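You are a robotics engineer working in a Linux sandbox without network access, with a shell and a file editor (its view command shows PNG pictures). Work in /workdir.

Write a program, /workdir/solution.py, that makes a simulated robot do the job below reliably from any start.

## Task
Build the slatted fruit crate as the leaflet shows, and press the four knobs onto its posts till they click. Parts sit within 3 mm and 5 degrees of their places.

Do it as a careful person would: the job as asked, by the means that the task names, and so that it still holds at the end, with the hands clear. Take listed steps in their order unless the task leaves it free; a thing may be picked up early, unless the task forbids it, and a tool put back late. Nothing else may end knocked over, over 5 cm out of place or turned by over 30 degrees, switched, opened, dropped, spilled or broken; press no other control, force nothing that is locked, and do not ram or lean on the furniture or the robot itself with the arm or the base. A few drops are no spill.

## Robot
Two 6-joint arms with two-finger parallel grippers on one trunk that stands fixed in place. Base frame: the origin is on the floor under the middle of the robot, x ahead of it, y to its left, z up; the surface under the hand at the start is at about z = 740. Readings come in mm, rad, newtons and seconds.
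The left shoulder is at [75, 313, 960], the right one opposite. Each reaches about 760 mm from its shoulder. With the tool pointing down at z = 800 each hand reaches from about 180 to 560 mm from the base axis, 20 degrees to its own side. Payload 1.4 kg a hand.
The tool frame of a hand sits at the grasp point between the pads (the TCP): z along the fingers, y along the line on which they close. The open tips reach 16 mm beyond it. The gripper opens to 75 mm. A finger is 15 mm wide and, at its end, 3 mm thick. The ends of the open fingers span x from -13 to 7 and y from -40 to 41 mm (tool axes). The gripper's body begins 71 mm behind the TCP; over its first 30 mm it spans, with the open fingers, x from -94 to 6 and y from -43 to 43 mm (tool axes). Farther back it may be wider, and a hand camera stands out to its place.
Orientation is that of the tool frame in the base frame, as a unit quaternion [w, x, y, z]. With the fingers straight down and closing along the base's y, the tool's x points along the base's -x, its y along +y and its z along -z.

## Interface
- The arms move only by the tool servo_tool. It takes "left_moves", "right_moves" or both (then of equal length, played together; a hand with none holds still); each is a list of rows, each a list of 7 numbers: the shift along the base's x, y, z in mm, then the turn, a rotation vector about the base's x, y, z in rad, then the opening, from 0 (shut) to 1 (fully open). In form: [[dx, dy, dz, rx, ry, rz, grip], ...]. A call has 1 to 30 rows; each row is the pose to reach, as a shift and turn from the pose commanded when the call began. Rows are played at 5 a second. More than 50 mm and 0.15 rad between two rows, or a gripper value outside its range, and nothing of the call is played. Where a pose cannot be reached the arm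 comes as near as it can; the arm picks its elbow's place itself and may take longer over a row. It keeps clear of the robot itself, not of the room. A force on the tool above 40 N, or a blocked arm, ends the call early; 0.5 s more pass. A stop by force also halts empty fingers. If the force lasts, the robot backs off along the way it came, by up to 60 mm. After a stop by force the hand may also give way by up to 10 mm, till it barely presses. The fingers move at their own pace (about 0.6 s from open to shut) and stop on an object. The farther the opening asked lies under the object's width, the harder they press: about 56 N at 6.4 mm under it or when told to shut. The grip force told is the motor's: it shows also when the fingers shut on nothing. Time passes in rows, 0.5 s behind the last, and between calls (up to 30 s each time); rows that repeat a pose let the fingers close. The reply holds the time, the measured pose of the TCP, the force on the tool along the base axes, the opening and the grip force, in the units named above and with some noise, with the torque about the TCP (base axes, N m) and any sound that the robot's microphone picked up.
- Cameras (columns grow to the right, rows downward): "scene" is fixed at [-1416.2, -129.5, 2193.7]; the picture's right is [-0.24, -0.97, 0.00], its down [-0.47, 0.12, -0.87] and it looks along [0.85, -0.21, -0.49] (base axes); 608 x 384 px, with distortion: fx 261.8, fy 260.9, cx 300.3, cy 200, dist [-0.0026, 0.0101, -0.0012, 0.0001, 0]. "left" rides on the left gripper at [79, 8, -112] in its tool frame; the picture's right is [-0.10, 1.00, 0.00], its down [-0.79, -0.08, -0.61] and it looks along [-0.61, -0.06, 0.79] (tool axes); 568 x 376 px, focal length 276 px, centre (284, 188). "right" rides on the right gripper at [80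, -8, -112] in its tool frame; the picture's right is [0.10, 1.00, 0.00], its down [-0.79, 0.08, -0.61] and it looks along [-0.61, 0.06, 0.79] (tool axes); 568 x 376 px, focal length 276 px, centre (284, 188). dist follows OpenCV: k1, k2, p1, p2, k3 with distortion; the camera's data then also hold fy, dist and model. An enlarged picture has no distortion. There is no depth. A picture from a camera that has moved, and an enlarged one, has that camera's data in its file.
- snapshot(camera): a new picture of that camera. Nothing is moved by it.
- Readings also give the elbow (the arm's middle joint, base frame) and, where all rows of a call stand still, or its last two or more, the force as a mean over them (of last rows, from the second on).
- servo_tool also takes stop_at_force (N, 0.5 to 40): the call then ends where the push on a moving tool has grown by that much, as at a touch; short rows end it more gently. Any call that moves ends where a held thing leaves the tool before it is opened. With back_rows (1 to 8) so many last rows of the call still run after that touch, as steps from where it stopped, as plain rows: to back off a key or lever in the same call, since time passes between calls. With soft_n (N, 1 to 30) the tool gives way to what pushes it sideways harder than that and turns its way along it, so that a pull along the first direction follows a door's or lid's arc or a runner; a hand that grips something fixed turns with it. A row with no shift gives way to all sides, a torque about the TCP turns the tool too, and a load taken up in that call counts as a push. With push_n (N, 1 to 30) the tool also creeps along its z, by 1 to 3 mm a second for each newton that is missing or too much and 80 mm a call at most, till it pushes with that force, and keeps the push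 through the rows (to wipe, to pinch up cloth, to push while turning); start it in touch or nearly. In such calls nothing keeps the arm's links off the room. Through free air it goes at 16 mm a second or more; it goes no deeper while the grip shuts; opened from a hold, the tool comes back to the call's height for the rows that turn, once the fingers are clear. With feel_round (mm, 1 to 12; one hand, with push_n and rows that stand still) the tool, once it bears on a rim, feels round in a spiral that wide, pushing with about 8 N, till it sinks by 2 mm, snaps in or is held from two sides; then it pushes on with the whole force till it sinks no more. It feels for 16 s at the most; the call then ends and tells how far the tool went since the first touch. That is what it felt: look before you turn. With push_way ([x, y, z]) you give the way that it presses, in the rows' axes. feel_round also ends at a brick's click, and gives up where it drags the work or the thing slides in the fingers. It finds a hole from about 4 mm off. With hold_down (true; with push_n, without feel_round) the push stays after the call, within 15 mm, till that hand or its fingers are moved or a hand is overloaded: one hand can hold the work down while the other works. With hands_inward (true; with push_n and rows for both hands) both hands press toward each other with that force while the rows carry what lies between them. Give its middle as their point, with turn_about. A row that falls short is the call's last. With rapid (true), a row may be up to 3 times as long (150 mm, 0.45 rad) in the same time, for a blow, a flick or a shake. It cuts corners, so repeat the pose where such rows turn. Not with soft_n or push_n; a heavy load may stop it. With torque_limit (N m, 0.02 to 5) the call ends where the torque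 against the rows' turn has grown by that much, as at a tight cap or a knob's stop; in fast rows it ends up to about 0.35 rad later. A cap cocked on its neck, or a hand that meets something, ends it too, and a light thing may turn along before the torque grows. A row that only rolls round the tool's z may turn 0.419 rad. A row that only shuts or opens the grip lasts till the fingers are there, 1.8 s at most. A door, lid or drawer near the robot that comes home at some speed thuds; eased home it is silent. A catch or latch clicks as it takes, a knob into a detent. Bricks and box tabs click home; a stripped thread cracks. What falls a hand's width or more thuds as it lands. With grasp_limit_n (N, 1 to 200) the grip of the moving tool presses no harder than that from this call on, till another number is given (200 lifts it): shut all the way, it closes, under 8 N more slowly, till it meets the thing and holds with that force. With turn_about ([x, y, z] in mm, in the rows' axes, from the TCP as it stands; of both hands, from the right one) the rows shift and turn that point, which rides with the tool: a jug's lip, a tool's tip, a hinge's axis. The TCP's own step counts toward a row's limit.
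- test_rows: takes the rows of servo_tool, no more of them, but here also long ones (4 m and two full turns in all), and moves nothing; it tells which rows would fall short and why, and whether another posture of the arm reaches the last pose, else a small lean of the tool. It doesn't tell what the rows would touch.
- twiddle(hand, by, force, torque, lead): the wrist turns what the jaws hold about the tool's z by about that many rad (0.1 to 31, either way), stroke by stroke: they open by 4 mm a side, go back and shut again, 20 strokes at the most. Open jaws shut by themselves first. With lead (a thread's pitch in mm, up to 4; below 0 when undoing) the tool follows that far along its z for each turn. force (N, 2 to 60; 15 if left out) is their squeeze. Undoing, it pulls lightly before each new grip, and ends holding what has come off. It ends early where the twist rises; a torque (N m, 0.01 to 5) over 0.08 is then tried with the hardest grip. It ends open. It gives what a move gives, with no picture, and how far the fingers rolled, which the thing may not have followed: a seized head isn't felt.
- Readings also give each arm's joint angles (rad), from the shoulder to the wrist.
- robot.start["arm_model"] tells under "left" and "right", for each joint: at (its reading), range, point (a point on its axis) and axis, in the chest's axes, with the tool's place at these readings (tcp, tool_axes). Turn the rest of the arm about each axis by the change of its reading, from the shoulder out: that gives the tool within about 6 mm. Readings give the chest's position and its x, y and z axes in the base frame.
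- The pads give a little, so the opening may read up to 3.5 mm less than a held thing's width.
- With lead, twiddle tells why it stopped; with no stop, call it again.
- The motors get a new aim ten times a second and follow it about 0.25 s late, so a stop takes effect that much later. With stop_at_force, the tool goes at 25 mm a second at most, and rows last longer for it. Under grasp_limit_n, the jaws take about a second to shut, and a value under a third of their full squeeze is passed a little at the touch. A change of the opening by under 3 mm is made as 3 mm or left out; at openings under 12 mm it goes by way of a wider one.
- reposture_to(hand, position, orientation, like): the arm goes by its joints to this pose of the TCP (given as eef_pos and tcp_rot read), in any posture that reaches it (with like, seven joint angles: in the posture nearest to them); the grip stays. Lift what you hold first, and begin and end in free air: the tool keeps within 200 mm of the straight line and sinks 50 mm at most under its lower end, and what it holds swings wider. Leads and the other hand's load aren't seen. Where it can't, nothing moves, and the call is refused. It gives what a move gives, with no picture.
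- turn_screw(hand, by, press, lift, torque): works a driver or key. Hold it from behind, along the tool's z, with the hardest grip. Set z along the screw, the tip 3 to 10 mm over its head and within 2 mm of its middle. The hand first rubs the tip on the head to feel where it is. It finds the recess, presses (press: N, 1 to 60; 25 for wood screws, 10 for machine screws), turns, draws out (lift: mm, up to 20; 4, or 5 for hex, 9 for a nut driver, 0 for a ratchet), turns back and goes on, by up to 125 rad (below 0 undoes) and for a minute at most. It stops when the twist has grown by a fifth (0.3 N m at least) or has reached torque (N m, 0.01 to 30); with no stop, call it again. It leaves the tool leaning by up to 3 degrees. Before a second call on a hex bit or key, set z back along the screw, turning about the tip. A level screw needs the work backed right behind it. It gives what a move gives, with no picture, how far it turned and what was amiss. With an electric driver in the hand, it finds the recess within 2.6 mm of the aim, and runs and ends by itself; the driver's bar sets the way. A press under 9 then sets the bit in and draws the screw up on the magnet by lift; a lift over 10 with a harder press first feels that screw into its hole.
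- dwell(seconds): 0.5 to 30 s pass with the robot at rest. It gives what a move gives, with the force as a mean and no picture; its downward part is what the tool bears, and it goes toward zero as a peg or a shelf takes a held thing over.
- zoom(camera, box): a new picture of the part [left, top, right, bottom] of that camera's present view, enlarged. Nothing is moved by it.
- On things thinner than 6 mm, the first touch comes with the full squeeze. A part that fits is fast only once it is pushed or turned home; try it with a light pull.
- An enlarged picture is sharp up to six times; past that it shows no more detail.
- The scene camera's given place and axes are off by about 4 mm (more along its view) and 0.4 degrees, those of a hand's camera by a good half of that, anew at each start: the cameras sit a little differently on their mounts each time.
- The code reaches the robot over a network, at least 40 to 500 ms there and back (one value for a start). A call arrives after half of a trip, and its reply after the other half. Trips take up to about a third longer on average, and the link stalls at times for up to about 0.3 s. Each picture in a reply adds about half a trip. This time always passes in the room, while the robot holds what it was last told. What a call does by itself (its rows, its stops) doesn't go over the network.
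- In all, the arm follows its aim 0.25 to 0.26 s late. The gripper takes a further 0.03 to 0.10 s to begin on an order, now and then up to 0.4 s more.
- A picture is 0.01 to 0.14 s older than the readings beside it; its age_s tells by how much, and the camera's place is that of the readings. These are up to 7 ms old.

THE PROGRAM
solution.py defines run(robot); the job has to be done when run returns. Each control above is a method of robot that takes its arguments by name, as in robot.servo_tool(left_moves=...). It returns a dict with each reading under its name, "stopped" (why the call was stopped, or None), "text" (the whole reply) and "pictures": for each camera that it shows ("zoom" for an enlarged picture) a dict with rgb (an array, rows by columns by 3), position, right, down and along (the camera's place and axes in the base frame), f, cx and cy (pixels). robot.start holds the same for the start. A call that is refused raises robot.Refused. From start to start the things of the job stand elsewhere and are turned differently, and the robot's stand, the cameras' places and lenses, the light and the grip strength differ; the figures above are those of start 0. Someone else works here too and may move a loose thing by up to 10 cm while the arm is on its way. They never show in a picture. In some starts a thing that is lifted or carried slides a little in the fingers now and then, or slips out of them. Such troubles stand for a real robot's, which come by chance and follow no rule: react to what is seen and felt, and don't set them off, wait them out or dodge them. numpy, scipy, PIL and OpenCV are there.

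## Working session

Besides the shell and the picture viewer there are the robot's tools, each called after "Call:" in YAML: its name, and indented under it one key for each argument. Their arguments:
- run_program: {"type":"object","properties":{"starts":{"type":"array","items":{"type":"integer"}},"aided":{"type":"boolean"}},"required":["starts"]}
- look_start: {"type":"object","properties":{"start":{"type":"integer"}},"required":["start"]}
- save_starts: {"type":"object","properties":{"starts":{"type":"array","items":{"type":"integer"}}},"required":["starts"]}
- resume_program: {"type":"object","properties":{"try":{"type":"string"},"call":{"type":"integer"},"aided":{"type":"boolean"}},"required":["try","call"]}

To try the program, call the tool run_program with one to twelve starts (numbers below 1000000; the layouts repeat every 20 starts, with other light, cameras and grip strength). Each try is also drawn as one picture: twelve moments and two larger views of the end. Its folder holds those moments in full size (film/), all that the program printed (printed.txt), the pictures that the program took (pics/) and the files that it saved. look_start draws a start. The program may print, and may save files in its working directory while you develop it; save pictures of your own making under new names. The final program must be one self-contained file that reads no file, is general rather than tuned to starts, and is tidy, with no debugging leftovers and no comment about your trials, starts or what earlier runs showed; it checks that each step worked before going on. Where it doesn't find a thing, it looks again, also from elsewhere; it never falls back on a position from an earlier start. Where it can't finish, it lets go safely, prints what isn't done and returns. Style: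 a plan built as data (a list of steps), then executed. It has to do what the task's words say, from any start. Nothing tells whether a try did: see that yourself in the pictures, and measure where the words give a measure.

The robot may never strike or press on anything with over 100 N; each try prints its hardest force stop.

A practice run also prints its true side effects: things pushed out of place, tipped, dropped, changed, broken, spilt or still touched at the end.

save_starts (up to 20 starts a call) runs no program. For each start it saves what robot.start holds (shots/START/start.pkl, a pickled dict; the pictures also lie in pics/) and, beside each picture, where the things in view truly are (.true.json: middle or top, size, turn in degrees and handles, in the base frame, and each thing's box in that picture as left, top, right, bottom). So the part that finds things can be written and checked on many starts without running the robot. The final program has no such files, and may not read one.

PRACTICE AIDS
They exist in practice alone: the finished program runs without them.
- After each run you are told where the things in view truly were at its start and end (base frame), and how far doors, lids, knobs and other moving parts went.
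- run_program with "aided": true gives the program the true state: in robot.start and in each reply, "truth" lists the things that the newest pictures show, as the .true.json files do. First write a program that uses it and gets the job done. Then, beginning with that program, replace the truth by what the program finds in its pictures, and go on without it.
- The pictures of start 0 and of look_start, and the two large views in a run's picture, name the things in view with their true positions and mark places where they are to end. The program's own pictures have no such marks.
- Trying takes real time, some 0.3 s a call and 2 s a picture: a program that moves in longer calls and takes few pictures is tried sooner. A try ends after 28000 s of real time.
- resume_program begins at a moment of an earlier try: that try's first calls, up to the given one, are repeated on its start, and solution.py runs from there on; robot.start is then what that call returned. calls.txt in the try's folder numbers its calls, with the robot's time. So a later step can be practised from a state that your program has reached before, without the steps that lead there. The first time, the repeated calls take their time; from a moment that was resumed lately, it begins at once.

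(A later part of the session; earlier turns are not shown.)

```bash
cd /workdir; cat src/e_search.py src/f_rig.py
```

```text
# ---------------------------------------------------------------- finding parts and the table

ON_SIDE = frame(rotation=rot((np.pi / 2, 0, 0)))
Probes = namedtuple("Probes", "weight inside outside")


def upright_pairs(places, low, high):
    return np.array([[(x, y, low), (x, y, high)] for x, y, *_ in places]).reshape(-1, 2, 3)


def slat_probes(length, width, height):
    """Groups of point pairs on a level slat: both of an inside pair show it, and one of an outside pair does not."""
    half, sides, low, high = length / 2, np.array([-1, 1]), -height / 2, height / 2
    groups = [Probes(2, upright_pairs(grid(np.linspace(12 - half, half - 12, 12), sides * (width / 2 - 3.5)),
                                      low + 3, high),
                     upright_pairs(grid(np.linspace(12 - half, half - 12, 8), sides * (width / 2 + 4.5)), low, high))]
    return groups + [Probes(0.7, upright_pairs(grid([end * (half - 4)], sides * 5), low + 3, high),
                            upright_pairs(grid([end * (half + 5)], sides * 5), low, high)) for end in sides]


def knob_probes(on_side):
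    half = KNOB_HEIGHT / 2
    inside, low, high, outside = (7, -4, 4, 20) if on_side else (8, 3 - half, half - 2, 16.5)
    return [Probes(1, upright_pairs(circle(0, 0, 0, inside, 8), low, high),
                   upright_pairs(circle(0, 0, 0, outside, 12), -half, half))]


def crate_probes(stack_top):
    floor = np.vstack([grid([-75, -25, 25, 75], np.linspace(-85, 85, 5)), grid([-124, 124], [-POST_Y, POST_Y])])
    around = np.vstack([grid(np.linspace(-120, 120, 7), [-99, 99]), grid([-137, 137], np.linspace(-80, 80, 5))])
    notches = grid([-104, 104], [-45, 0, 45]) if stack_top <= RUNNER_HEIGHT + 6 else []
    posts = np.vstack([upright_pairs(POSTS, z, z + 10) for z in (45, 70, 95, 120)])
    return [Probes(2, upright_pairs(floor, 15, 20), upright_pairs(around, 0, stack_top)),
            Probes(1, posts, upright_pairs(notches, 0, 21))]


class KnobPatch:
    """The patch of a picture around a knob, which tells whether it stands, lies on its side or is upside down."""

    SIZE, SLACK, SPACING = 34, 5, 1.1

    def __init__(self, world, arm, picture, knob, pose):
        camera, self.centre, self.solid = arm.camera(), pose[:3, 3], knob.solids[0]
        self.eye, sight = camera[:3, 3], unit((pose - camera)[:3, 3])
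        across = unit(np.cross(sight, camera[:3, 1]))
        size = self.SIZE + 2 * self.SLACK
        steps = (np.arange(size) - (size - 1) / 2) * self.SPACING
        points = (pose[:3, 3] + grid(steps, steps) @ [across, np.cross(sight, across)]).reshape(size, size, 3)
        self.rays = unit(points[self.SLACK:-self.SLACK, self.SLACK:-self.SLACK] - self.eye).reshape(-1, 3)
        pixels = picture.project(apply(inv(camera), points))
        hidden = world.blind(arm, picture)[0] | world.explained(camera, picture, set(world.parts) - {knob})
        self.valid = (lookup(np.float32(hidden), pixels) < 0.1) & picture.contains(pixels, 1)
        red, blue, self.light = cv2.split(lookup(picture.shades, pixels))
        wood = np.clip(3 * (red - blue) / max(0.5, np.median((red - blue)[14:-14, 14:-14])) - 1.2, 0, 1)
        self.wood = cv2.morphologyEx(wood, cv2.MORPH_CLOSE, np.ones((11, 11)))
        self.detail = np.clip(self.light - self.blurred(self.light, self.wood * self.valid, 2.0), -0.2, 0.2)

    @staticmethod
    def blurred(image, mask, width):
        sums, counts = (cv2.GaussianBlur(np.float32(values), (0, 0), width) for values in (image * mask, mask))
        return sums / (counts + 1e-4)

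    def sums(self, image, template):
        """The sum of an image under a template, for each way of laying the template on the patch."""
        return cv2.matchTemplate(np.float32(image * self.valid), np.float32(template), cv2.TM_CCORR)

    def match(self, pose):
        """How well outline, hole and creases fit the knob in this pose, and how many samples its outline misses."""
        eye, rays, shape = apply(inv(pose), self.eye), self.rays @ pose[:3, :3], (self.SIZE, self.SIZE)
        distance, face = self.solid.hit(eye, rays)
        normals, shown = self.solid.normals[face].reshape(*shape, 3), np.isfinite(distance).reshape(shape)
        radius = norm(eye[:2] + rays[:, :2] * np.minimum(distance, 1e4)[:, None]).reshape(shape)
        bottom = shown & (normals[..., 2] < -0.9)
        hole, ring = bottom & (radius < POST_RADIUS + 0.3), bottom & (np.abs(radius - 8.5) < 2)
        areas = np.array([self.sums(1, mask) for mask in (hole, ring)])
        in_hole, on_ring = [self.sums(self.light, mask) for mask in (hole, ring)] / np.maximum(areas, 1)
        score = self.sums(2 * self.wood - 1, shown) + 2 * areas.min(0) * np.clip(6 * (on_ring - in_hole) - 1, -1, 1)
        lit, inner = self.blurred(normals @ pose[2, :3], shown & ~hole, 0.6), cv2.erode(np.uint8(shown & ~hole), None)
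        creases = inner * (lit - self.blurred(lit, inner, 2.0))
        score += 80 * self.sums(self.detail, creases) - 12 * self.sums(1, creases ** 2)
        around = cv2.dilate(np.uint8(shown), None, iterations=4) & ~shown
        return score.max(), (self.sums(1 - self.wood, shown) + self.sums(self.wood, around)).flat[score.argmax()]

    def odds(self):
        """How well each of the STANCES fits; None if the patch does not show a whole knob."""
        if self.valid[10:-10, 10:-10].mean() < 0.8:
            return None
        scores, missed = np.array([self.match(frame(self.centre) @ stance) for stance in STANCES]).T
        self.missed = missed[scores.argmax()]  # DEV
        return scores if missed[scores.argmax()] < 140 else None


class Finder:
    """Looks for a part in those areas of a picture that the model does not explain."""

    def __init__(self, world, arm, picture, part):
        self.world, self.arm, self.picture, self.camera, self.part = world, arm, picture, arm.camera(), part
        self.was_lost = part.last_pose is not None
        self.random, self.glimpses = np.random.default_rng(0), []
        visible = ~world.blind(arm, picture)[0]
        visible[[0, -1]] = visible[:, [0, -1]] = False
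        known = world.explained(self.camera, picture)
        free = np.where(known, 0.75, (1 - picture.maps.max(0)) * (picture.shades[..., 2] < 0.45))
        colour = picture.maps.max(0) if part.kind == "crate" else picture.maps[part.colour]
        self.ground = np.zeros(Table.SHAPE, np.float32)
        if self.was_lost and part.kind != "crate":
            self.ground = self.relief()
            alike = [p for p in world.parts if max(p.colour, BROWN) == max(part.colour, BROWN)]
            known &= world.explained(self.camera, picture, alike) | (cv2.dilate(colour, np.ones((11, 11))) < 0.6)
        self.inside = np.where(visible & ~known, colour, np.nan)
        self.outside = np.where(visible, free, np.nan)
        self.light = np.where(visible & ~known, picture.shades[..., 2], np.nan)

    def relief(self):
        """A map of the known parts' heights, on which a fallen part may have come to rest."""
        world, ground = self.world, np.zeros(Table.SHAPE, np.float32)
        tops = [(RUNNER_HEIGHT + 6 if p.kind == "crate" else world.pose(p)[2, 3] + p.size[2] / 2 - TABLE_Z, p)
                for p in world.parts if p.parent not in world.arms]
        for top, part in sorted(tops, key=lambda pair: pair[0]):
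            Table.paint(ground, [outline(part, world.pose(part), -2)], top)
        return ground

    def settled(self, places, size):
        """The poses in which a part of this size rests at these places (x, y, yaw)."""
        level = flat(*places[:, :2].T, TABLE_Z, places[:, 2])
        if not self.ground.any():
            return raised(level, size[2] / 2 * (self.part.kind != "crate"))
        arms = np.linspace(0.01, 0.5, 12) * (size[0] - size[1] + 1)
        pairs, rows, pitch = grid(arms, arms), np.arange(len(places)), np.zeros(len(places))
        for _ in range(2):
            reach = np.cos(pitch)[:, None, None] * arms[:, None] * level[:, None, :3, 0]
            back, front = (self.ground[Table.cells(level[:, None, :3, 3] + way * reach)] for way in (-1, 1))
            back, front = np.repeat(back, 12, axis=1), np.tile(front, 12)
            middle = (back * pairs[:, 1] + front * pairs[:, 0]) / pairs.sum(1)
            best = middle.argmax(1)
            pitch = np.arcsin(np.clip((front - back)[rows, best] / pairs[best].sum(1), -0.8, 0.8)) * (size[0] > size[1])
        level[:, 2, 3] += middle[rows, best] + size[2] / 2 / np.cos(pitch)
        return level @ ON_SIDE @ flat(0, 0, 0, pitch) @ inv(ON_SIDE)

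    def sample(self, image, poses, points):
        pixels = self.picture.project(apply(inv(self.camera) @ poses, points.reshape(-1, 3)))
        pixels = np.clip(pixels, 0, self.picture.size - 1).astype(int)
        return image[pixels[..., 1], pixels[..., 0]].reshape(len(poses), *points.shape[:-1])

    def rate(self, poses, groups):
        """Per pose and group of probes: how well those in view agree, and which share of them is in view."""
        agreement, in_view = [], []
        for group in groups:
            for values in (self.sample(self.inside, poses, group.inside).min(2),
                           self.sample(self.outside, poses, group.outside).max(2)):
                seen = np.isfinite(values)
                agreement.append(np.where(seen, values, 0).sum(1) / np.maximum(seen.sum(1), 1))
                in_view.append(seen.sum(1) / max(seen.shape[1], 1))
        return np.array(agreement).T, np.array(in_view).T

    def holes_show(self, poses):
        """How clearly a slat's upper face shows its holes (0 to 1); nan where they are out of view."""
        holes = self.part.holes + (0, 0, SLAT_HEIGHT / 2)
        beside = holes - np.sign(self.part.holes) * 16
        return np.clip((self.sample(self.light, poses, beside) - self.sample(self.light, poses, holes)) / 0.3, 0, 1)

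    def seeds(self):
        """Places (x, y) over the table that the unexplained pixels of the part's colour may show."""
        rays = self.picture.rays(np.argwhere(self.inside > 0.6)[:, ::-1] + 0.5) @ self.camera[:3, :3].T
        rays = rays[rays[:, 2] < -0.3]
        heights = TABLE_Z + 12 + self.ground.max() * np.maximum(0, self.random.uniform(-2, 1, (len(rays), 1)))
        seeds = (self.camera[:3, 3] + rays * (heights - self.camera[2, 3]) / rays[:, 2:])[:, :2]
        return seeds[(seeds[:, 0] < 820) & (np.abs(seeds[:, 1]) < 850)]

    def find(self, on_side=False):
        """Poses at which the picture shows such a part, the best first."""
        part, seeds = self.part, self.seeds()
        if len(seeds) < 25:
            return []
        size = part.size[[0, 2, 1]] if on_side else part.size
        if part.kind == "crate":
            tops = [p.pose[2, 3] + p.size[2] / 2 for p in self.world.stock if p.parent is part and p.kind != "knob"]
            groups = crate_probes(max(tops + [RUNNER_HEIGHT + 6]))
        else:
            groups = knob_probes(on_side) if part.kind == "knob" else slat_probes(*size)
        weights = np.repeat([group.weight for group in groups], 2)

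        def score(places):
            poses = self.settled(places, size)
            agreement, in_view = self.rate(poses, groups)
            total = ((agreement - 0.5) * in_view) @ weights
            if part.kind in SLAT_LENGTH and not on_side:
                total += 0.4 * np.nansum(self.holes_show(poses) - 0.5, axis=1)
            return total

        seeds = np.unique(seeds // 3, axis=0) * 3 + 1.5
        count = min(6000, 10 * len(seeds))
        places = np.c_[seeds[self.random.integers(len(seeds), size=count)], self.random.uniform(0, np.pi, count)]
        places = self.jittered(places, (0.22 * size[0], 0.15 * size[1], 0))
        places = places[np.argsort(-score(places))[:150]]
        for scale in np.geomspace(1, 0.12, 12):
            trials = self.jittered(np.repeat(places, 8, axis=0), scale * np.array([size[0] / 9, 7, 0.12]))
            trials[::8] = places
            places = trials[8 * np.arange(len(places)) + score(trials).reshape(-1, 8).argmax(1)]
        places = places[np.argsort(-score(places))]
        if self.was_lost:
            places[:, 2] = yaw_of(part.last_pose) + wrap(places[:, 2] - yaw_of(part.last_pose), np.pi)

        poses, found = self.settled(places, size), []
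        for pose in poses[self.convincing(poses, groups, on_side)]:
            if all((np.abs(apply(inv(other), pose[:3, 3])[:2]) > 0.8 * size[:2]).any() for other in found):
                found.append(pose)
        if self.was_lost and part.kind == "knob":
            return list(self.with_stances(found))
        return [pose @ ON_SIDE if on_side else pose for pose in found]

    def with_stances(self, poses):
        """Those of the poses that show a knob, turned the way it seems to stand or lie."""
        for pose in poses:
            odds = KnobPatch(self.world, self.arm, self.picture, self.part, pose).odds()
            if odds is not None:
                upright = odds[0] > odds.max() - 10
                yield flat(*pose[:3, 3], yaw_of(self.part.last_pose)) if upright else frame(pose[:3, 3]) @ STANCES[odds.argmax()]

    def convincing(self, poses, groups, on_side):
        """For each pose, whether enough of the part is in view to be sure of it. Other slats are noted as glimpses."""
        part = self.part
        agreement, in_view = self.rate(poses, groups)
        likely = ((agreement > 0.7) | (in_view < 0.3)).all(1) & (agreement[:, 0] > 0.8) & (in_view[:, 0] > 0.3)
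        on_others = poses[:, 2, 3] > TABLE_Z + 13
        sure = likely & (in_view[:, :2].min(1) > (0.8 if part.kind == "knob" else np.where(on_others, 0.35, 0.5)))
        if part.kind in SLAT_LENGTH:
            rivals = any(p.pose is None and p.colour == part.colour and p.kind != part.kind for p in self.world.stock)
            ends, holes = (in_view[:, 2:].reshape(-1, 2, 2) > 0.3).all(2).sum(1), self.holes_show(poses)
            sure &= np.minimum(ends, np.isfinite(holes).sum(1)) > rivals
            sure &= (agreement[:, :2] > (0.9, 0.8)).all(1) | (self.was_lost and not rivals)
            sure &= ~(holes > 0.5).any(1) if on_side else ~(holes < 0.5).any(1)
            self.glimpses += list(poses[likely, :3, 3][::-1])
        return sure

    def jittered(self, places, spread):
        """Places (x, y, yaw) moved at random along, across and about themselves."""
        along, across, turn = (self.random.normal(size=places.shape) * spread).T
        cos, sin = np.cos(places[:, 2]), np.sin(places[:, 2])
        return places + np.c_[along * cos - across * sin, along * sin + across * cos, turn]


def outline(part, pose, margin=0.0):
    x, y = part.size[:2] / 2 + margin
    return apply(flat(*pose[:3, 3], yaw_of(pose)), rectangle(-x, x, -y, y, 0))


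class Table:
    """A map of the table top, made from pictures with their cameras' poses and blind areas."""

    CELL, CORNER, SHAPE = 4.0, np.array([80.0, -900.0]), (200, 450)

    def __init__(self, world, views):
        places = (grid(*map(np.arange, self.SHAPE)) + 0.5) * self.CELL + self.CORNER
< truncated lines 257-262 >
....astype(int).T[::-1])
            shown = picture.contains(pixels) & (at[:, 2] > 50) & ~(blind | world.explained(camera, picture))[index]
            shade = cv2.blur(picture.shades, (3, 3))[index]
            grey = (norm(shade[:, :2]) < 0.13) & (shade[:, 2] > -0.85) & (shade[:, 2] < 0.4)
            votes += shown * (2 * grey - 1) / norm(at) ** 4
        top = (votes > 0).reshape(self.SHAPE).astype(np.uint8)
        self.paint(top, [outline(part, world.pose(part), 8) for part in world.on(None)], 1)
        top = cv2.morphologyEx(top, cv2.MORPH_CLOSE, np.ones((7, 7)))
        rows, columns = self.cells(np.array([world.pose(part)[:3, 3] for part in world.parts]))
        along = self.extent(top[:, columns.min():columns.max() + 1].mean(1), rows)
        across = self.extent(top[along.start:rows.max() + 1].mean(0), columns)
        self.top = np.zeros_like(top)
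        self.top[along, across] = cv2.morphologyEx(top, cv2.MORPH_OPEN, np.ones((7, 7)))[along, across]

    @staticmethod
    def extent(profile, inside):
        """The stretch around the given cells over which most of the ground is table."""
        edges = np.r_[-1, np.flatnonzero(profile < 0.45), len(profile)]
        return slice(edges[edges < inside.min()].max() + 1, edges[edges > inside.max()].min())

    @classmethod
    def cells(cls, points):
        index = np.clip((points[..., :2] - cls.CORNER) / cls.CELL, 0, np.array(cls.SHAPE) - 1).astype(int)
        return index[..., 0], index[..., 1]

    @classmethod
    def paint(cls, image, outlines, value):
        for corners in outlines:
            cells = ((corners[:, :2] - cls.CORNER) / cls.CELL - 0.5)[:, ::-1]
            cv2.fillConvexPoly(image, (cells * 16).astype(np.int32), value, shift=4)

    def room(self, points, taken=()):
        """The points' distances from the table's edge and from the outlines that are taken."""
        free = self.top.copy()
        self.paint(free, taken, 0)
        free[[0, -1]] = free[:, [0, -1]] = 0
        return (cv2.distanceTransform(free, cv2.DIST_L2, 5) * self.CELL - self.CELL / 2)[self.cells(points)]


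# ---------------------------------------------------------------- moving and looking

FULL_OPENING = 75.0


class Failure(Exception):
    """A step did not work."""


class Slip(Failure):
    """The load has left the fingers."""


class Rig:
    """The robot and its model of the table. All poses are true ones, not readings."""

    def __init__(self, robot, stock):
        self.robot = robot
        self.arms = [Arm(hand, robot.start) for hand in HANDS]
        self.world = World(self.arms, stock)
        self.out = set(self.arms)  # the arms that are not parked
        self.support, self.clicked, self.glimpses = {}, False, []

    def servo(self, arm, steps):
        """Plays rows of shifts and turns, takes in the readings and notices a load that has left the fingers."""
        rows = [[*map(float, step), arm.grip] for step in steps]
        try:
            reply = self.robot.servo_tool(**{arm.hand + "_moves": rows})
        except self.robot.Refused as refusal:
            raise Failure(f"a move was refused ({refusal})") from refusal
        before = arm.angles
        for each in self.arms:
            each.read(reply)
        self.world.arm_moved(arm, arm.angles - before)
        self.clicked |= any(sound in reply["text"] for sound in ("snap", "click"))
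        if reply["stopped"] or "heard" in reply["text"]: note("stopped:", reply["stopped"], [l for l in reply["text"].splitlines() if "heard" in l])  # DEV
        for each in self.arms:
            if each.load and each.opening < 12:
                part, each.load = each.load, None
                self.world.forget(part)
                note("lost at", part.last_pose[:3, 3].round(0), level=0)  # DEV
                raise Slip(f"the {part} slipped out of the fingers")
        return reply

    def follow(self, arm, poses):
        """Takes the tool through poses, one row each."""
        readings = [arm.read_pose] + [arm.as_read(pose) for pose in poses]
        for first in range(0, len(poses), 24):
            steps = [difference(pose, readings[first]) for pose in readings[first + 1:first + 25]]
            reply = self.servo(arm, steps)
            if reply["stopped"]:
                break
        return reply

    def straight(self, arm, goal, step):
        return self.follow(arm, line(arm.tool(), goal, step))

    def set_opening(self, arm, opening):
        arm.grip = opening / FULL_OPENING
        return self.servo(arm, np.zeros((3, 6)))

    @staticmethod
    def swing(arm, start, goal):
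        """Poses from start to goal along which the joints turn evenly."""
        first, last = arm.solve(start)[0], arm.solve(goal)[0]
        for count in itertools.count(1):
            poses = [start] + [arm.chain(first + (last - first) * k / count)[0] for k in range(1, count)] + [goal]
            steps = np.array([difference(b, a) for a, b in zip(poses, poses[1:])])
            if norm(steps[:, :3]).max() < 35 and norm(steps[:, 3:]).max() < 0.12:
                return poses[1:]

    @staticmethod
    def drawn_in(arm, pose, height, radius):
        """A reachable pose like this one, at least so high and at most so far from the shoulder."""
        outward = (pose[:3, 3] - arm.shoulder) * (1, 1, 0)
        least = max(0, norm(outward) - radius)
        backs = np.r_[np.arange(least, least + 250, 10), np.arange(least, least - 150, -10)]
        poses = flat(*(-backs[:, None] * unit(outward)).T[:2], max(0, height - pose[2, 3]), 0) @ pose
        return poses[np.minimum(arm.solve(poses)[1], REACH_MARGIN).argmax()]

    def travel(self, arm, goal):
        """Goes to goal by the lowest way that keeps clear of everything, with the other arm parked."""
        for other in self.out - {arm}:
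            self.park(other)
        self.out.add(arm)
        self.route(arm, goal)

    def park(self, arm):
        self.route(arm, frame((230, arm.side * 400, 980), tool_down(arm.side * 0.6, 0.1)))
        self.out.discard(arm)

    @staticmethod
    def upward(arm, pose, height):
        """Poses straight up from pose, as near to that height as the arm reaches."""
        way = line(pose, raised(pose, max(0, height - pose[2, 3])), 14)
        return way[:1] + list(itertools.takewhile(lambda step: arm.solve(step)[1] > 0.03, way[1:]))

    @staticmethod
    def way_out(arm, pose, clearances):
        """Poses that work their way up from a tight place, righting the tool as they go."""
        way = [pose]
        while len(way) < 2 or (len(way) < 30 and way[-1][2, 3] < 935):
            righting = 0.07 * unit(np.cross(UP, way[-1][:3, 2]))
            trials = np.array([displaced(way[-1], np.r_[step, k * righting])
                               for step in grid(*[(-8, 0, 8)] * 3) for k in (0, 1)])
            merit = np.minimum(clearances(trials), 20) + 200 * np.minimum(arm.solve(trials)[1], REACH_MARGIN)
            way.append(trials[np.argmax(merit + 0.3 * trials[:, 2, 3] - 20 * trials[:, 2, 2])])
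        return way[1:]

    def routes(self, arm, start, goal, clearances):
        """Ways from start to goal, each a list of legs, the quickest first."""
        if separation(goal, start) < 150 or not arm.load:
            yield [self.swing(arm, start, goal)]
        for steep, height, radius in itertools.product((False, True), (820, 870, 935, 970), (420, 330, 520)):
            out, back = (self.upward(arm, pose, height) if steep else [] for pose in (start, goal))
            yield self.across(arm, [start, *out], [goal, *back], height, radius)
        out, back = ([pose] + self.way_out(arm, pose, clearances) for pose in (start, goal))
        for height, radius in itertools.product((935, 970), (520, 420)):
            yield self.across(arm, out, back, height, radius)

    def across(self, arm, out, back, height, radius):
        """The legs that lead along one way, over at that height, and backward along another way."""
        up, over = (self.drawn_in(arm, way[-1], height, radius) for way in (out, back))
        return [out[1:] + line(out[-1], up, 25), self.swing(arm, up, over), line(over, back[-1], 25) + back[-2::-1]]

    def route(self, arm, goal):
        """Takes the first way that is no tighter than its ends, or else the widest."""
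        def clearances(tools):
            opening, load = max(arm.opening, round(arm.grip * FULL_OPENING)), arm.load and (arm.load, arm.load.pose)
            return np.minimum(self.world.clearances(tools, opening, load), arm.body_gap(np.array(tools)) + 20)

        start, widest, way = arm.tool(), -np.inf, None
        needed = min(20.0, clearances([start, goal]).min()) - 1.5
        for legs in self.routes(arm, start, goal, clearances):
            poses = [start] + sum(legs, [])
            width = clearances([pose for a, b in zip(poses, poses[1:]) for pose in line(a, b, 14, 0.07)]).min()
            if width > widest:
                widest, way = width, legs
            if width >= needed:
                break
        if widest < min(needed, 5.0):
            note("route", start[:3, 3], goal[:3, 3], clearances([start, goal]), widest, level=0)  # DEV
            raise Failure("there is no free way for the arm")
        for leg in way:
            start = arm.tool()
            if len(leg) > 1 or leg is way[-1] or separation(leg[0], start) > 5:
                if self.follow(arm, leg)["stopped"]:
                    raise Failure("the arm was stopped on its way")
                if separation(leg[-1], arm.tool(), 100) > 14: note("short of the goal", difference(leg[-1], arm.tool()))  # DEV
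                if separation(leg[-1], arm.tool(), 100) > 40:
                    self.follow(arm, self.swing(arm, arm.tool(), start))
                    raise Failure("the arm could not follow its way")

    def snapshot(self, arm):
        picture = Picture(self.robot.snapshot(camera=arm.hand)["pictures"][arm.hand])
        arm.read_pose = picture.read_pose @ inv(arm.mount)
        return picture

    def look(self, arm):
        """Brings the model up to date with a new picture: parts that are gone are forgotten, missing ones sought."""
        world, picture = self.world, self.snapshot(arm)
        if arm.load:
            world.loosen(arm.load, in_hand(1.0, 0.015))
        before = world.save()
        camera = arm.camera()  # DEV
        support = world.fit(arm, picture)
        if self.amiss(support):
            note("amiss", {p: np.round(support[p], 2) for p in self.amiss(support)})  # DEV
            world.restore(before)
            world.arm_moved(arm, np.ones(6))
            for part in self.amiss(support):
                world.loosen(part, {None: resting(6.0, 0.04), arm: in_hand(12.0, 0.2)}.get(part.parent, perched(part)))
            support = self.fit_or_forget(arm, picture)
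        support.update(self.seek(arm, picture))
        self.check_knobs(arm, picture)
        self.support = support
        note("look", arm.hand[0], difference(arm.camera(), camera)[:3].round(1), " ".join("%s%.0f" % (p.kind[0], 100 * s.share) for p, s in support.items() if s.length > 60), level=2)  # DEV
        return picture

    @staticmethod
    def amiss(support):
        """The loose parts that the picture does not show where they should be; the crate counts with all it holds."""
        result = []
        for part in (p for p in support if p.seat is None):
            whole = [support[p] for p in support if p is part or (p.parent is part and p.seat)]
            found, missed = sum(s.length * s.share for s in whole), sum(s.length * (1 - s.share) for s in whole)
            if missed > max(found, min(part.size[0], 130)):
                result.append(part)
        return result

    def fit_or_forget(self, arm, picture, new=()):
        before = self.world.save()
        support = self.world.fit(arm, picture)
        gone = [p for p in self.amiss(support) if p.parent not in self.arms]
        gone += [p for p in new if p not in gone
                 and support.get(p, UNSEEN).share < (0.75 if p.kind == "knob" and p.last_pose is None else 0.6)]
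        if gone:
            note("gone", {p: np.round(support.get(p, 0), 2) for p in gone})  # DEV
            self.world.restore(before)
            for part in gone:
                self.world.forget(part)
            support = self.world.fit(arm, picture)
        return support

    def check_knobs(self, arm, picture):
        """Weighs how the knobs stand or lie which this picture shows from nearby and at a slant."""
        for knob in (part for part in self.world.on(None) if part.kind == "knob"):
            sight = (knob.pose - arm.camera())[:3, 3]
            pixel = picture.project(sight @ arm.camera()[:3, :3])
            if norm(sight) < CLOSE_RANGE and 0.5 < -unit(sight)[2] < 0.95 and picture.contains(pixel, 20):
                odds = KnobPatch(self.world, arm, picture, knob, knob.pose).odds()
                if odds is not None:
                    knob.odds = np.maximum(knob.odds + odds - (knob.odds + odds).max(), -CERTAIN)
                    note("odds", knob.pose[:3, 3].round(0), knob.pose[:3, 2].round(1), round(odds[~unlike_stances(knob.pose)].max() - odds[unlike_stances(knob.pose)].max()), level=2)  # DEV
                    if unlike_stances(knob.pose)[knob.odds.argmax()]:
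                        pose = frame(knob.pose[:3, 3]) @ STANCES[knob.odds.argmax()]
                        note("stance", pose[:3, 3].round(0), knob.pose[:3, 2].round(2), "->", pose[:3, 2].round(2))  # DEV
                        self.world.put_as_seen(knob, pose, arm, lying(knob, pose, 2.0))

    def seek(self, arm, picture):
        """Adds the missing parts that the picture shows."""
        world, support = self.world, {}
        for _, alike in itertools.groupby(world.stock, key=repr):
            missing = sorted((part for part in alike if part.pose is None), key=lambda part: part.last_pose is None)
            if not missing:
                continue
            finder = Finder(world, arm, picture, missing[0])
            poses = finder.find()
            if not poses and finder.was_lost and missing[0].kind != "crate":
                poses = finder.find(on_side=True)
            self.glimpses += finder.glimpses
            hints = {part: part.last_pose for part in missing[:len(poses)]}
            for part, pose in zip(hints, poses):
                world.put_as_seen(part, pose, arm, lying(part, pose, 4.0))
                if part.kind == "knob" and finder.was_lost:
                    part.odds = -20.0 * unlike_stances(pose)
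                note("found", part, pose[:3, 3].round(0), np.degrees(yaw_of(pose)).round(0), pose[:3, 2].round(2) if pose[2, 2] < 0.99 else "", level=2)  # DEV
            if poses:
                support = self.fit_or_forget(arm, picture, list(hints))
            for part, hint in hints.items():
                part.last_pose = hint
        return support
```

```bash
cd /workdir; cat src/g_planner.py
```

```text
# ---------------------------------------------------------------- choosing grasps and places

WORK_OPENING, PUSH_OPENING = 38, 6
STEEPEST_LEAN, LOW_TILTS = 0.9, (-0.6, 0.75)  # how far the tool can lean and tilt just above the table
SAFE_TIP = 0.6  # a knob that is let go of within this angle of upright comes to stand
PLAN_MARGIN = REACH_MARGIN + 0.04
Seat = namedtuple("Seat", "name kind colour pose")
Hold = namedtuple("Hold", "cost pose taking")
Grasp = namedtuple("Grasp", "arm part pose hold")


def lowest(solids, pose):
    return min(apply(pose, solid.corners)[:, 2].min() for solid in solids)


def hold_at(along, underside, tilt, lean=0.0, cost=0.0):
    """The tool's pose on a part, with the pads about `along` from its middle and the tips just above its underside.

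    To reach farther the tool may lean sideways while taking the part, which then rolls into line with the pads.
    """
    pose = frame((along, 0, 0), tool_down(0, tilt))
    pose = taking = raised(pose, underside + 3.5 - lowest(gripper_solids(WORK_OPENING), pose))
    if lean:
        taking = frame(rotation=rot((lean, 0, 0))) @ pose
        taking = raised(taking, underside + 1 - lowest(gripper_solids(WORK_OPENING), taking))
    return Hold(cost + 0.8 * tilt ** 2 + 4 * abs(lean), pose, taking)


def slat_holds(kind, choices):
    near_hole = HOLE_INSET - SLAT_LENGTH[kind] / 2
    return [hold_at(near_hole + gap, -SLAT_HEIGHT / 2, *angles,
                    cost=abs(gap - 45) / 400 + 0.5 * (not 0 < gap < -2 * near_hole)) for gap, *angles in choices]


def round_holds(underside, tilts=(0, 0.15, 0.3, 0.45, 0.6)):
    return [hold_at(np.cos(tilt) - 7 * np.sin(tilt), underside, tilt) for tilt in tilts]


# Holds that keep the near hole in view and let the gripper pass between the posts, and holds for mere carrying.
FITTING_HOLDS = {kind: slat_holds(kind, [(42, 0), (45, 0.15), (50, 0.3), (60, 0.45), (30, 0.1), (56, 0.15), (68, 0.6)])
                 for kind in SLAT_LENGTH}
FITTING_HOLDS["knob"] = round_holds(-KNOB_HEIGHT / 2)
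CARRYING_HOLDS = {kind: slat_holds(kind, grid(np.linspace(-5, length - 25, 14), np.arange(-0.4, 0.9, 0.2),
                                              [0, -0.18, 0.18, -0.36, 0.36]))
                  for kind, length in SLAT_LENGTH.items()}
CARRYING_HOLDS["knob"] = round_holds(-KNOB_HEIGHT / 2, np.arange(-0.45, 0.9, 0.1))
SIDE_HOLDS = {kind: [Hold(hold.cost, *[inv(ON_SIDE) @ hold.pose] * 2)
                     for hold in CARRYING_HOLDS[kind] if hold.taking is hold.pose] for kind in SLAT_LENGTH}


def tipping(hold_pose):
    """The turn of a held part away from level that it takes to keep the gripper off the table."""
    x, y, z = hold_pose[:3, 2]
    if abs(y) > abs(x):
        lean = np.arctan2(y, -z)
        return frame(rotation=rot((np.clip(lean, -STEEPEST_LEAN, STEEPEST_LEAN) - lean, 0, 0)))
    tilt = np.arctan2(x, -z)
    return pitched(tilt - np.clip(tilt, *LOW_TILTS))


def righting_holds():
    """Holds on a tumbled knob; the best are those from which the wrist can turn it farthest toward upright."""
    poses = [pitched(pitch) @ hold.pose for pitch in (np.pi / 2, -np.pi / 2, np.pi)
             for hold in round_holds(-KNOB_RADIUS, np.linspace(*LOW_TILTS, 10))]
    return [Hold(norm(rotvec(tipping(pose))), pose, pose) for pose in poses]


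SIDE_HOLDS["knob"] = righting_holds()


def on_side(poses):
    return np.any(poses[..., 2, 1] > 0.7)


def lies_flat(part):
    return part.pose[2, 2] > 0.995 and part.pose[2, 3] < TABLE_Z + part.size[2] / 2 + 4


def width_held(part, hold_pose):
    return round(part.size[np.abs(hold_pose[:3, 1]).argmax()])


def release_pose(part, hold_pose):
    """How a part is let go of on its spot: as it will lie or, if it has to be, tipped so that it falls flat."""
    pose, fingers = tipping(hold_pose), gripper_solids(width_held(part, hold_pose) + 12)
    return raised(pose, -part.size[2] / 2 - min(lowest(part.solids, pose), lowest(fingers, pose @ hold_pose)))


def is_tipped(hold_pose):
    return tipping(hold_pose)[2, 2] < 0.995


def pushing_pose(part, heading, tilt):
    """The tool's pose just behind a part's end, in a level frame on the table beneath the part's middle."""
    fingers, pose = gripper_solids(PUSH_OPENING), frame(rotation=tool_down(heading, tilt))
    pose = raised(pose, 4 - lowest(fingers, pose))
    points = apply(pose, np.vstack([solid.points for solid in fingers]))
    return frame((-part.size[0] / 2 - 8 - points[points[:, 2] < KNOB_HEIGHT, 0].max(), 0, 0)) @ pose


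def alike_poses(arm, kind, poses, count=9):
    """The same placings turned so that they look no different: end for end, or, for a knob, toward the arm."""
    if kind != "knob" or np.any(np.abs(poses[..., 2, 2]) < 0.5):
        return np.array([poses, poses @ np.diag([-1, 1, -1, 1] if on_side(poses) else [-1, -1, 1, 1])])
    x, y, _ = np.moveaxis(poses[..., :3, 3] - arm.shoulder, -1, 0)
    outward, way_up = np.arctan2(y, x) - heading_of(poses), np.sign(poses[..., 2, 2])
    turns = 0.4 * np.array([0, 1, -1, 2, -2, 3, -3, 4, -4])[:count]
    return np.array([poses @ flat(0, 0, 0, way_up * (outward + turn)) for turn in turns])


def margin_over(arm, tools, heights):
    return np.min([arm.solve(raised(tools, height))[1] for height in heights], axis=0)


def entry_height(seat):
    """How far above its seat a part's underside is level with the posts' tips."""
    return POST_TOP - seat.pose[2, 3] + (KNOB_HEIGHT if seat.kind == "knob" else SLAT_HEIGHT) / 2


def fits(part, seat):
    return (part.kind, part.colour) == (seat.kind, seat.colour)


def spine(part):
    return grid(np.linspace(-1, 1, 9) * (part.size[0] - part.size[1]) / 2, [0], [0])


def elbow_room(part):
    """How far from the crate a part's middle line must lie for the gripper to pass the walls built by its turn."""
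    return 34 if part.colour == WOOD else 52


class Planner:
    """Decides which arm takes which part and how, and where parts and crate are to go."""

    def __init__(self, world, table):
        self.world, self.table, self.arms = world, table, world.arms
        self.crate = world.stock[0]
        self.failed = []  # arms and tool poses at which a grasp has not worked

    def loose(self, seat=None):
        """The parts on the table, or those of them that fit a seat."""
        return [p for p in self.world.on(None) if p is not self.crate and (seat is None or fits(p, seat))]

    def has_failed(self, arm, tool):
        misses = [difference(tool, pose) for other, pose in self.failed if other is arm]
        return any(norm(miss[:3]) < 20 and norm(miss[3:]) < 0.2 for miss in misses)

    def is_clear(self, tool, opening=WORK_OPENING, ignore=(), planned=()):
        """Whether the open gripper can come straight down to this pose."""
        stages = [[raised(tool, height) for height in heights] for heights in ((0,), (10, 20, 35, 55, 80, 105, 130))]
        return all(self.world.clearances(way, opening, None, ignore, planned).min() > 2.5 for way in stages)

    @staticmethod
    def reachable_grasps(part, pose, arm, holds, margin=REACH_MARGIN):
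        poses = alike_poses(arm, part.kind, pose)
        margins = margin_over(arm, poses[:, None] @ np.array([hold.taking for hold in holds]), (0, 35))
        costs = 0.01 * np.arange(len(poses))[:, None] + [hold.cost for hold in holds]
        costs += np.maximum(0, 0.2 - margins) + 40 * np.maximum(0, REACH_MARGIN - margins)
        return [(costs[i, k], Grasp(arm, part, poses[i], holds[k])) for i, k in np.argwhere(margins > margin)]

    def clear_grasps(self, options, ignore=(), planned=()):
        for _, grasp in sorted(options, key=lambda option: option[0]):
            tool, opening = grasp.pose @ grasp.hold.taking, width_held(grasp.part, grasp.hold.pose) + 14
            if not self.has_failed(grasp.arm, tool) and self.is_clear(tool, opening, ignore, planned):
                yield grasp

    def carrying_options(self, part, pose=None):
        pose = self.world.pose(part) if pose is None else pose
        holds = (SIDE_HOLDS if pose[2, 2] < 0.5 else CARRYING_HOLDS)[part.kind]
        options = [option for arm in self.arms for option in self.reachable_grasps(part, pose, arm, holds, 0.04)]
        return sorted(options, key=lambda option: option[0])

    def fitting_options(self, part, pose, uses):
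        if pose[2, 2] < 0.9:
            return []
        return [option for arm, hold in uses for option in self.reachable_grasps(part, pose, arm, [hold])]

    def can_take(self, arm, part):
        return bool(self.reachable_grasps(part, part.pose, arm, FITTING_HOLDS[part.kind]))

    def way_in(self, arm, seat, hold_pose, crate_pose=None, margin=REACH_MARGIN):
        """The seat, turned so that the arm can bring a part down onto it with this hold, or None."""
        crate_pose = self.crate.pose if crate_pose is None else crate_pose
        poses = alike_poses(arm, seat.kind, crate_pose @ seat.pose)
        margins = margin_over(arm, poses @ hold_pose, (0, entry_height(seat) + 12))
        best = np.argmax(np.minimum(margins, 0.2) - 0.001 * np.arange(len(poses)))
        return inv(crate_pose) @ poses[best] if margins[best] > margin else None

    def all_uses(self, thing):
        return list(itertools.product(self.arms, FITTING_HOLDS[thing.kind]))

    def uses(self, seat, crate_pose=None):
        """The arms and holds that can fill a seat."""
        return [(arm, hold) for arm, hold in self.all_uses(seat) if self.way_in(arm, seat, hold.pose, crate_pose) is not None]

    def fitting_grasp(self, seat):
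        """The best grasp that takes a loose part straight to its seat, or None. Parts near the crate go first."""
        options, uses = [], self.uses(seat)
        for part in self.loose(seat):
            extra = norm(part.pose[:3, 3] - self.crate.pose[:3, 3]) / 1000
            extra += 0.3 * all(self.can_take(arm, part) for arm in self.arms) * (len({arm for arm, _ in uses}) > 1)
            options += [(cost + extra, grasp) for cost, grasp in self.fitting_options(part, part.pose, uses)]
        return next(self.clear_grasps(options), None)

    def spots(self, part, uses, zone=()):
        """Free poses on the table for a part, and how hard it is to take it from each for one of the uses."""
        turns = [0] if part.kind == "knob" else np.arange(12) * np.pi / 12
        x, y, yaw = grid(np.arange(200, 680, 10), np.arange(-760, 760, 10), turns).T
        poses = flat(x, y, TABLE_Z + part.size[2] / 2, yaw)
        taken = [outline(p, p.pose, 19) for p in self.loose() if p is not part] + list(zone)
        crate_pose = self.crate.last_pose if self.crate.pose is None else self.crate.pose
        taken.append(outline(self.crate, crate_pose, 12 if len(zone) else elbow_room(part) - 8))
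        room = self.table.room(apply(poses, spine(part)), taken).min(1)
        poses, room = poses[room > 14], room[room > 14]
        effort = np.full(len(poses), np.inf)
        for arm, hold in uses:
            margins = margin_over(arm, alike_poses(arm, part.kind, poses, 1) @ hold.pose, (0, 35)).max(0)
            effort = np.minimum(effort, np.where(margins > PLAN_MARGIN, hold.cost, np.inf))
        from_edge = self.table.room(apply(poses, spine(part))).min(1)
        return poses, effort + (np.maximum(0, 30 - room) + np.maximum(0, 60 - from_edge)) / 60

    def next_options(self, part, spot, hold_pose, uses):
        """The grasps that get on with a part set down from this hold: for one of the uses, or to stand a knob up."""
        tip = rotvec(tipping(hold_pose))[1]
        if part.kind != "knob" or abs(tip) < SAFE_TIP:
            return self.fitting_options(part, spot, uses)
        options = self.carrying_options(part, spot @ pitched(np.sign(tip) * np.pi / 2))
        return [option for option in options if option[0] < SAFE_TIP]

    def free_spot(self, arm, part, hold_pose, start, poses, costs, uses, planned=()):
        """The cheapest of the poses where the arm can set the part down and it can be taken again, or None."""
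        turned = alike_poses(arm, part.kind, poses, 9 if is_tipped(hold_pose) else 3)
        opening, release = width_held(part, hold_pose) + 14, release_pose(part, hold_pose) @ hold_pose
        costs = costs + norm(turned[..., :3, 3] - start[:3, 3]) / 600
        costs += np.abs(wrap(yaw_of(turned) - yaw_of(start))) / 6
        costs[margin_over(arm, turned @ release, (0, 35)) < PLAN_MARGIN] = np.inf
        order, tried = np.argsort(costs, axis=None)[:np.isfinite(costs).sum()], []
        for spot in turned.reshape(-1, 4, 4)[order[:3000]]:
            if len(tried) < 40 and all(np.abs(spot - other)[:2] @ (60, 0, 0, 1) @ (1, 1) > 25 for other in tried):
                tried.append(spot)
                if (self.is_clear(raised(spot @ release, 2), opening, [part])
                        and any(self.clear_grasps(self.next_options(part, spot, hold_pose, uses), [part], planned))):
                    return spot
        return None

    def shift(self, part, uses, zone=(), planned=()):
        """A grasp and a spot outside the zone that bring a part to hand for one of the uses, or None."""
        grasps = list(itertools.islice(self.clear_grasps(self.carrying_options(part)), 8))
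        for wanted in [uses] + [self.all_uses(part)] * bool(len(zone)):
            poses, effort = self.spots(part, wanted, zone)
            for grasp in grasps:
                spot = self.free_spot(grasp.arm, part, grasp.hold.pose, grasp.pose, poses, effort, wanted, planned)
                if spot is not None:
                    return grasp, spot
        return None

    def unblocking(self, part):
        """A grasp and a spot that take away a neighbour which keeps the fingers from a part, or None."""
        def gap(other):
            return part.solids[0].clearance(apply(inv(part.pose) @ other.pose, other.cloud)).min()

        near = sorted((p for p in self.loose() if p is not part and gap(p) < 70), key=gap)
        options = self.carrying_options(part)
        if not any(self.clear_grasps(options, near)):
            return None
        for other in [p for p in near if any(self.clear_grasps(options, [p]))] + near:
            zone = [outline(part, part.pose, 70), outline(self.crate, self.crate.pose, elbow_room(other) - 8)]
            if shift := self.shift(other, self.all_uses(other), zone):
                return shift
        return None

    def nudge(self, part):
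        """The arm, part, first tool pose and shift of a push to where the fingers can get at it, or None."""
        others = [outline(p, p.pose) for p in self.world.on(None) if p is not part]
        stands = part.kind == "knob" and abs(part.pose[2, 2]) > 0.5
        lengthwise = heading_of(part.pose) if part.kind == "knob" else yaw_of(part.pose)
        for distance, turn in itertools.product((30, 60, 100), np.arange(0, 2 * np.pi, np.pi / 6 if stands else np.pi)):
            level = flat(*part.pose[:2, 3], TABLE_Z, lengthwise + turn)
            shift = frame(distance * level[:3, 0])
            ahead = apply(level, grid(part.size[0] / 2 + np.arange(0, distance + 1, 5), [0], [0]))
            if self.table.room(ahead, others).min() < 6 or not any(
                    self.clear_grasps(self.carrying_options(part, shift @ part.pose), [part])):
                continue
            for tilt, heading, arm in itertools.product((0.3, 0, 0.55, -0.3), (0, np.pi), self.arms):
                tool = level @ pushing_pose(part, heading, tilt)
                way = np.array([tool] + line(tool, shift @ tool, 20))
                if (margin_over(arm, way, (0, 35)).min() > REACH_MARGIN and not self.has_failed(arm, tool)
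                        and all(self.is_clear(pose, PUSH_OPENING, [part]) for pose in way)):
                    return arm, part, tool, shift
        return None

    # -- the crate's working place

    def building_effort(self, poses, seats, margins):
        """For each pose of the crate, how awkward it is to fill the seats there (inf if some are out of reach)."""
        total, efforts = np.zeros(len(poses)), {}
        for seat in seats:
            if (*seat.pose[:2, 3],) not in efforts:
                entry = poses @ raised(seat.pose, entry_height(seat) + 12)
                efforts[(*seat.pose[:2, 3],)] = np.array([np.min([
                    np.where(arm.solve(alike_poses(arm, seat.kind, entry, 1) @ hold.pose)[1].max(0) > margins,
                             hold.cost, np.inf) for hold in FITTING_HOLDS[seat.kind][:5]], axis=0) for arm in self.arms])
        for _, alike in itertools.groupby(sorted(seats, key=lambda s: s[1:3]), key=lambda s: s[1:3]):
            alike = list(alike)
            effort = np.array([efforts[(*seat.pose[:2, 3],)] for seat in alike])
            total += effort.min(1).sum(0)
            for index, arm in enumerate(self.arms):
                out_of_reach = sum(not self.can_take(arm, part) for part in self.loose(alike[0]))
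                total += 3 * np.maximum(0, np.isinf(effort[:, 1 - index]).sum(0) - len(alike) + out_of_reach)
        return total

    def crate_place(self, seats):
        """Where the crate is to stand, the zone it needs, and the first move that clears its way (or None)."""
        now = np.array([*self.crate.pose[:2, 3], yaw_of(self.crate.pose)])
        places = grid(np.arange(280, 660, 12), np.arange(-320, 321, 20), now[2] + np.radians(np.arange(-90, 91, 10)))
        feet = apply(flat(*places[:, :2].T, TABLE_Z, places[:, 2]), [(x, y, 0) for x, y in POSTS])
        places = np.vstack([now, places[self.table.room(feet).min(1) > 18]])
        moves = np.arange(len(places)) > 0
        costs = self.building_effort(flat(*places[:, :2].T, TABLE_Z, places[:, 2]), seats,
                                     np.where(moves, PLAN_MARGIN, REACH_MARGIN + 0.01))
        costs += 1.2 * moves + norm((places - now) * (1, 1, 120)) / 500
        places, moves, costs = (values[np.isfinite(costs)] for values in (places, moves, costs))
        ways = now + np.linspace(0, 1, 13)[:, None, None] * (places - now)
        ways = flat(ways[..., 0], ways[..., 1], TABLE_Z, ways[..., 2])
        parts, into = self.loose(), np.linalg.inv(ways)
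        in_way = np.zeros((len(parts), len(places)), bool)
        for row, part in zip(in_way, parts):
            local = apply(into, apply(part.pose, spine(part)))[..., :2]
            gaps = norm(np.maximum(np.abs(local) - self.crate.size[:2] / 2, 0)).min(2)
            row[:] = (gaps[-1] < elbow_room(part) - 6 * ~moves) | (moves & (gaps[1:].min(0) < 21))
        for farsighted, index in itertools.product((True, False), np.argsort(costs + in_way.sum(0))[:240:4]):
            way = ways[:, index]
            blockers = [part for part, near in zip(parts, in_way[:, index])
                        if near or (farsighted and self.screened(part, way[-1], seats))]
            shifts = self.clearing(way, blockers, seats)
            if shifts is not None and (not moves[index] or self.drag(way[-1])):
                note("crate place", places[index].round(2), "cost %.2f" % costs[index], blockers)  # DEV
                return way[-1] if moves[index] else None, shifts
        raise Failure("there is no room to work on the crate")

    def walls(self, part, crate_pose, seats, turn=-1, slack=12):
        """The crate's parts as they will stand at that turn for a part like this, set to and fro to be safe."""
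        due = [i for i, seat in enumerate(seats) if fits(part, seat)]
        built = [p.seat for p in self.world.stock if p.seat] + seats[:due[min(turn, len(due) - 1)]]
        pieces = [(self.crate, np.eye(4))] + [(next(p for p in self.world.stock if fits(p, s)), s.pose) for s in built]
        return [(piece, frame((x, 0, 0)) @ crate_pose @ pose) for piece, pose in pieces for x in (-slack, 18 + slack)]

    def screened(self, part, crate_pose, seats):
        """Whether the crate, standing there, will keep the hands from a part when its turn comes."""
        def distance(thing):
            return norm((thing.pose - crate_pose)[:2, 3])

        if distance(part) > 350:
            return False
        turn = sum(distance(other) < distance(part) + 30 for other in self.loose(part))
        easy = self.carrying_options(part)[:20] + self.fitting_options(part, part.pose, self.all_uses(part))
        return not any(self.clear_grasps(easy, self.world.stock, self.walls(part, crate_pose, seats, turn, 6)))

    def clearing(self, way, blockers, seats):
        """The grasps and spots that take the blockers out of the crate's way, or None if there is no room."""
        saved, shifts = self.world.save(), []
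        for part in sorted(blockers, key=lambda p: -p.size[0]):
            zone = [outline(self.crate, pose, 16) for pose in way]
            zone.append(outline(self.crate, way[-1], elbow_room(part) - 6))
            seat = next(s for s in seats if fits(part, s))
            shifts.append(self.shift(part, self.uses(seat, way[-1]), zone, self.walls(part, way[-1], seats)))
            if shifts[-1] is None:
                break
            part.pose = shifts[-1][1]
        self.world.restore(saved)
        return None if None in shifts else shifts

    def drag(self, goal):
        """The arm, its hold on a post and the crate's poses for the longest pull toward goal, or None."""
        way = np.array([self.crate.pose] + line(self.crate.pose, goal, 7, 0.04))
        tops = [p.pose[2, 3] + SLAT_HEIGHT / 2 for p in self.world.on(self.crate) if p.kind != "knob"]
        bare = [post for post in POSTS if not any(
            p.kind == "knob" and norm(p.pose[:2, 3] - post) < 20 for p in self.world.on(self.crate))]
        options = []
        for arm, post, hold in itertools.product(self.arms, bare, round_holds(max(tops + [90]))):
            holds = flat(*post, 0, np.arange(24) * np.pi / 12) @ hold.pose
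            margins = margin_over(arm, way[:, None] @ holds, (0, 60))
            counts = np.cumprod(margins > REACH_MARGIN, axis=0).sum(0)
            options += [(-count + hold.cost - min(0.3, margins[:count, k].min()), arm, holds[k], way[:count])
                        for k, count in enumerate(counts) if count > min(4, len(way) - 1)]
        return next((option[1:] for option in sorted(options, key=lambda option: option[0])
                     if not self.has_failed(option[1], way[0] @ option[2]) and self.is_clear(way[0] @ option[2])), None)
```

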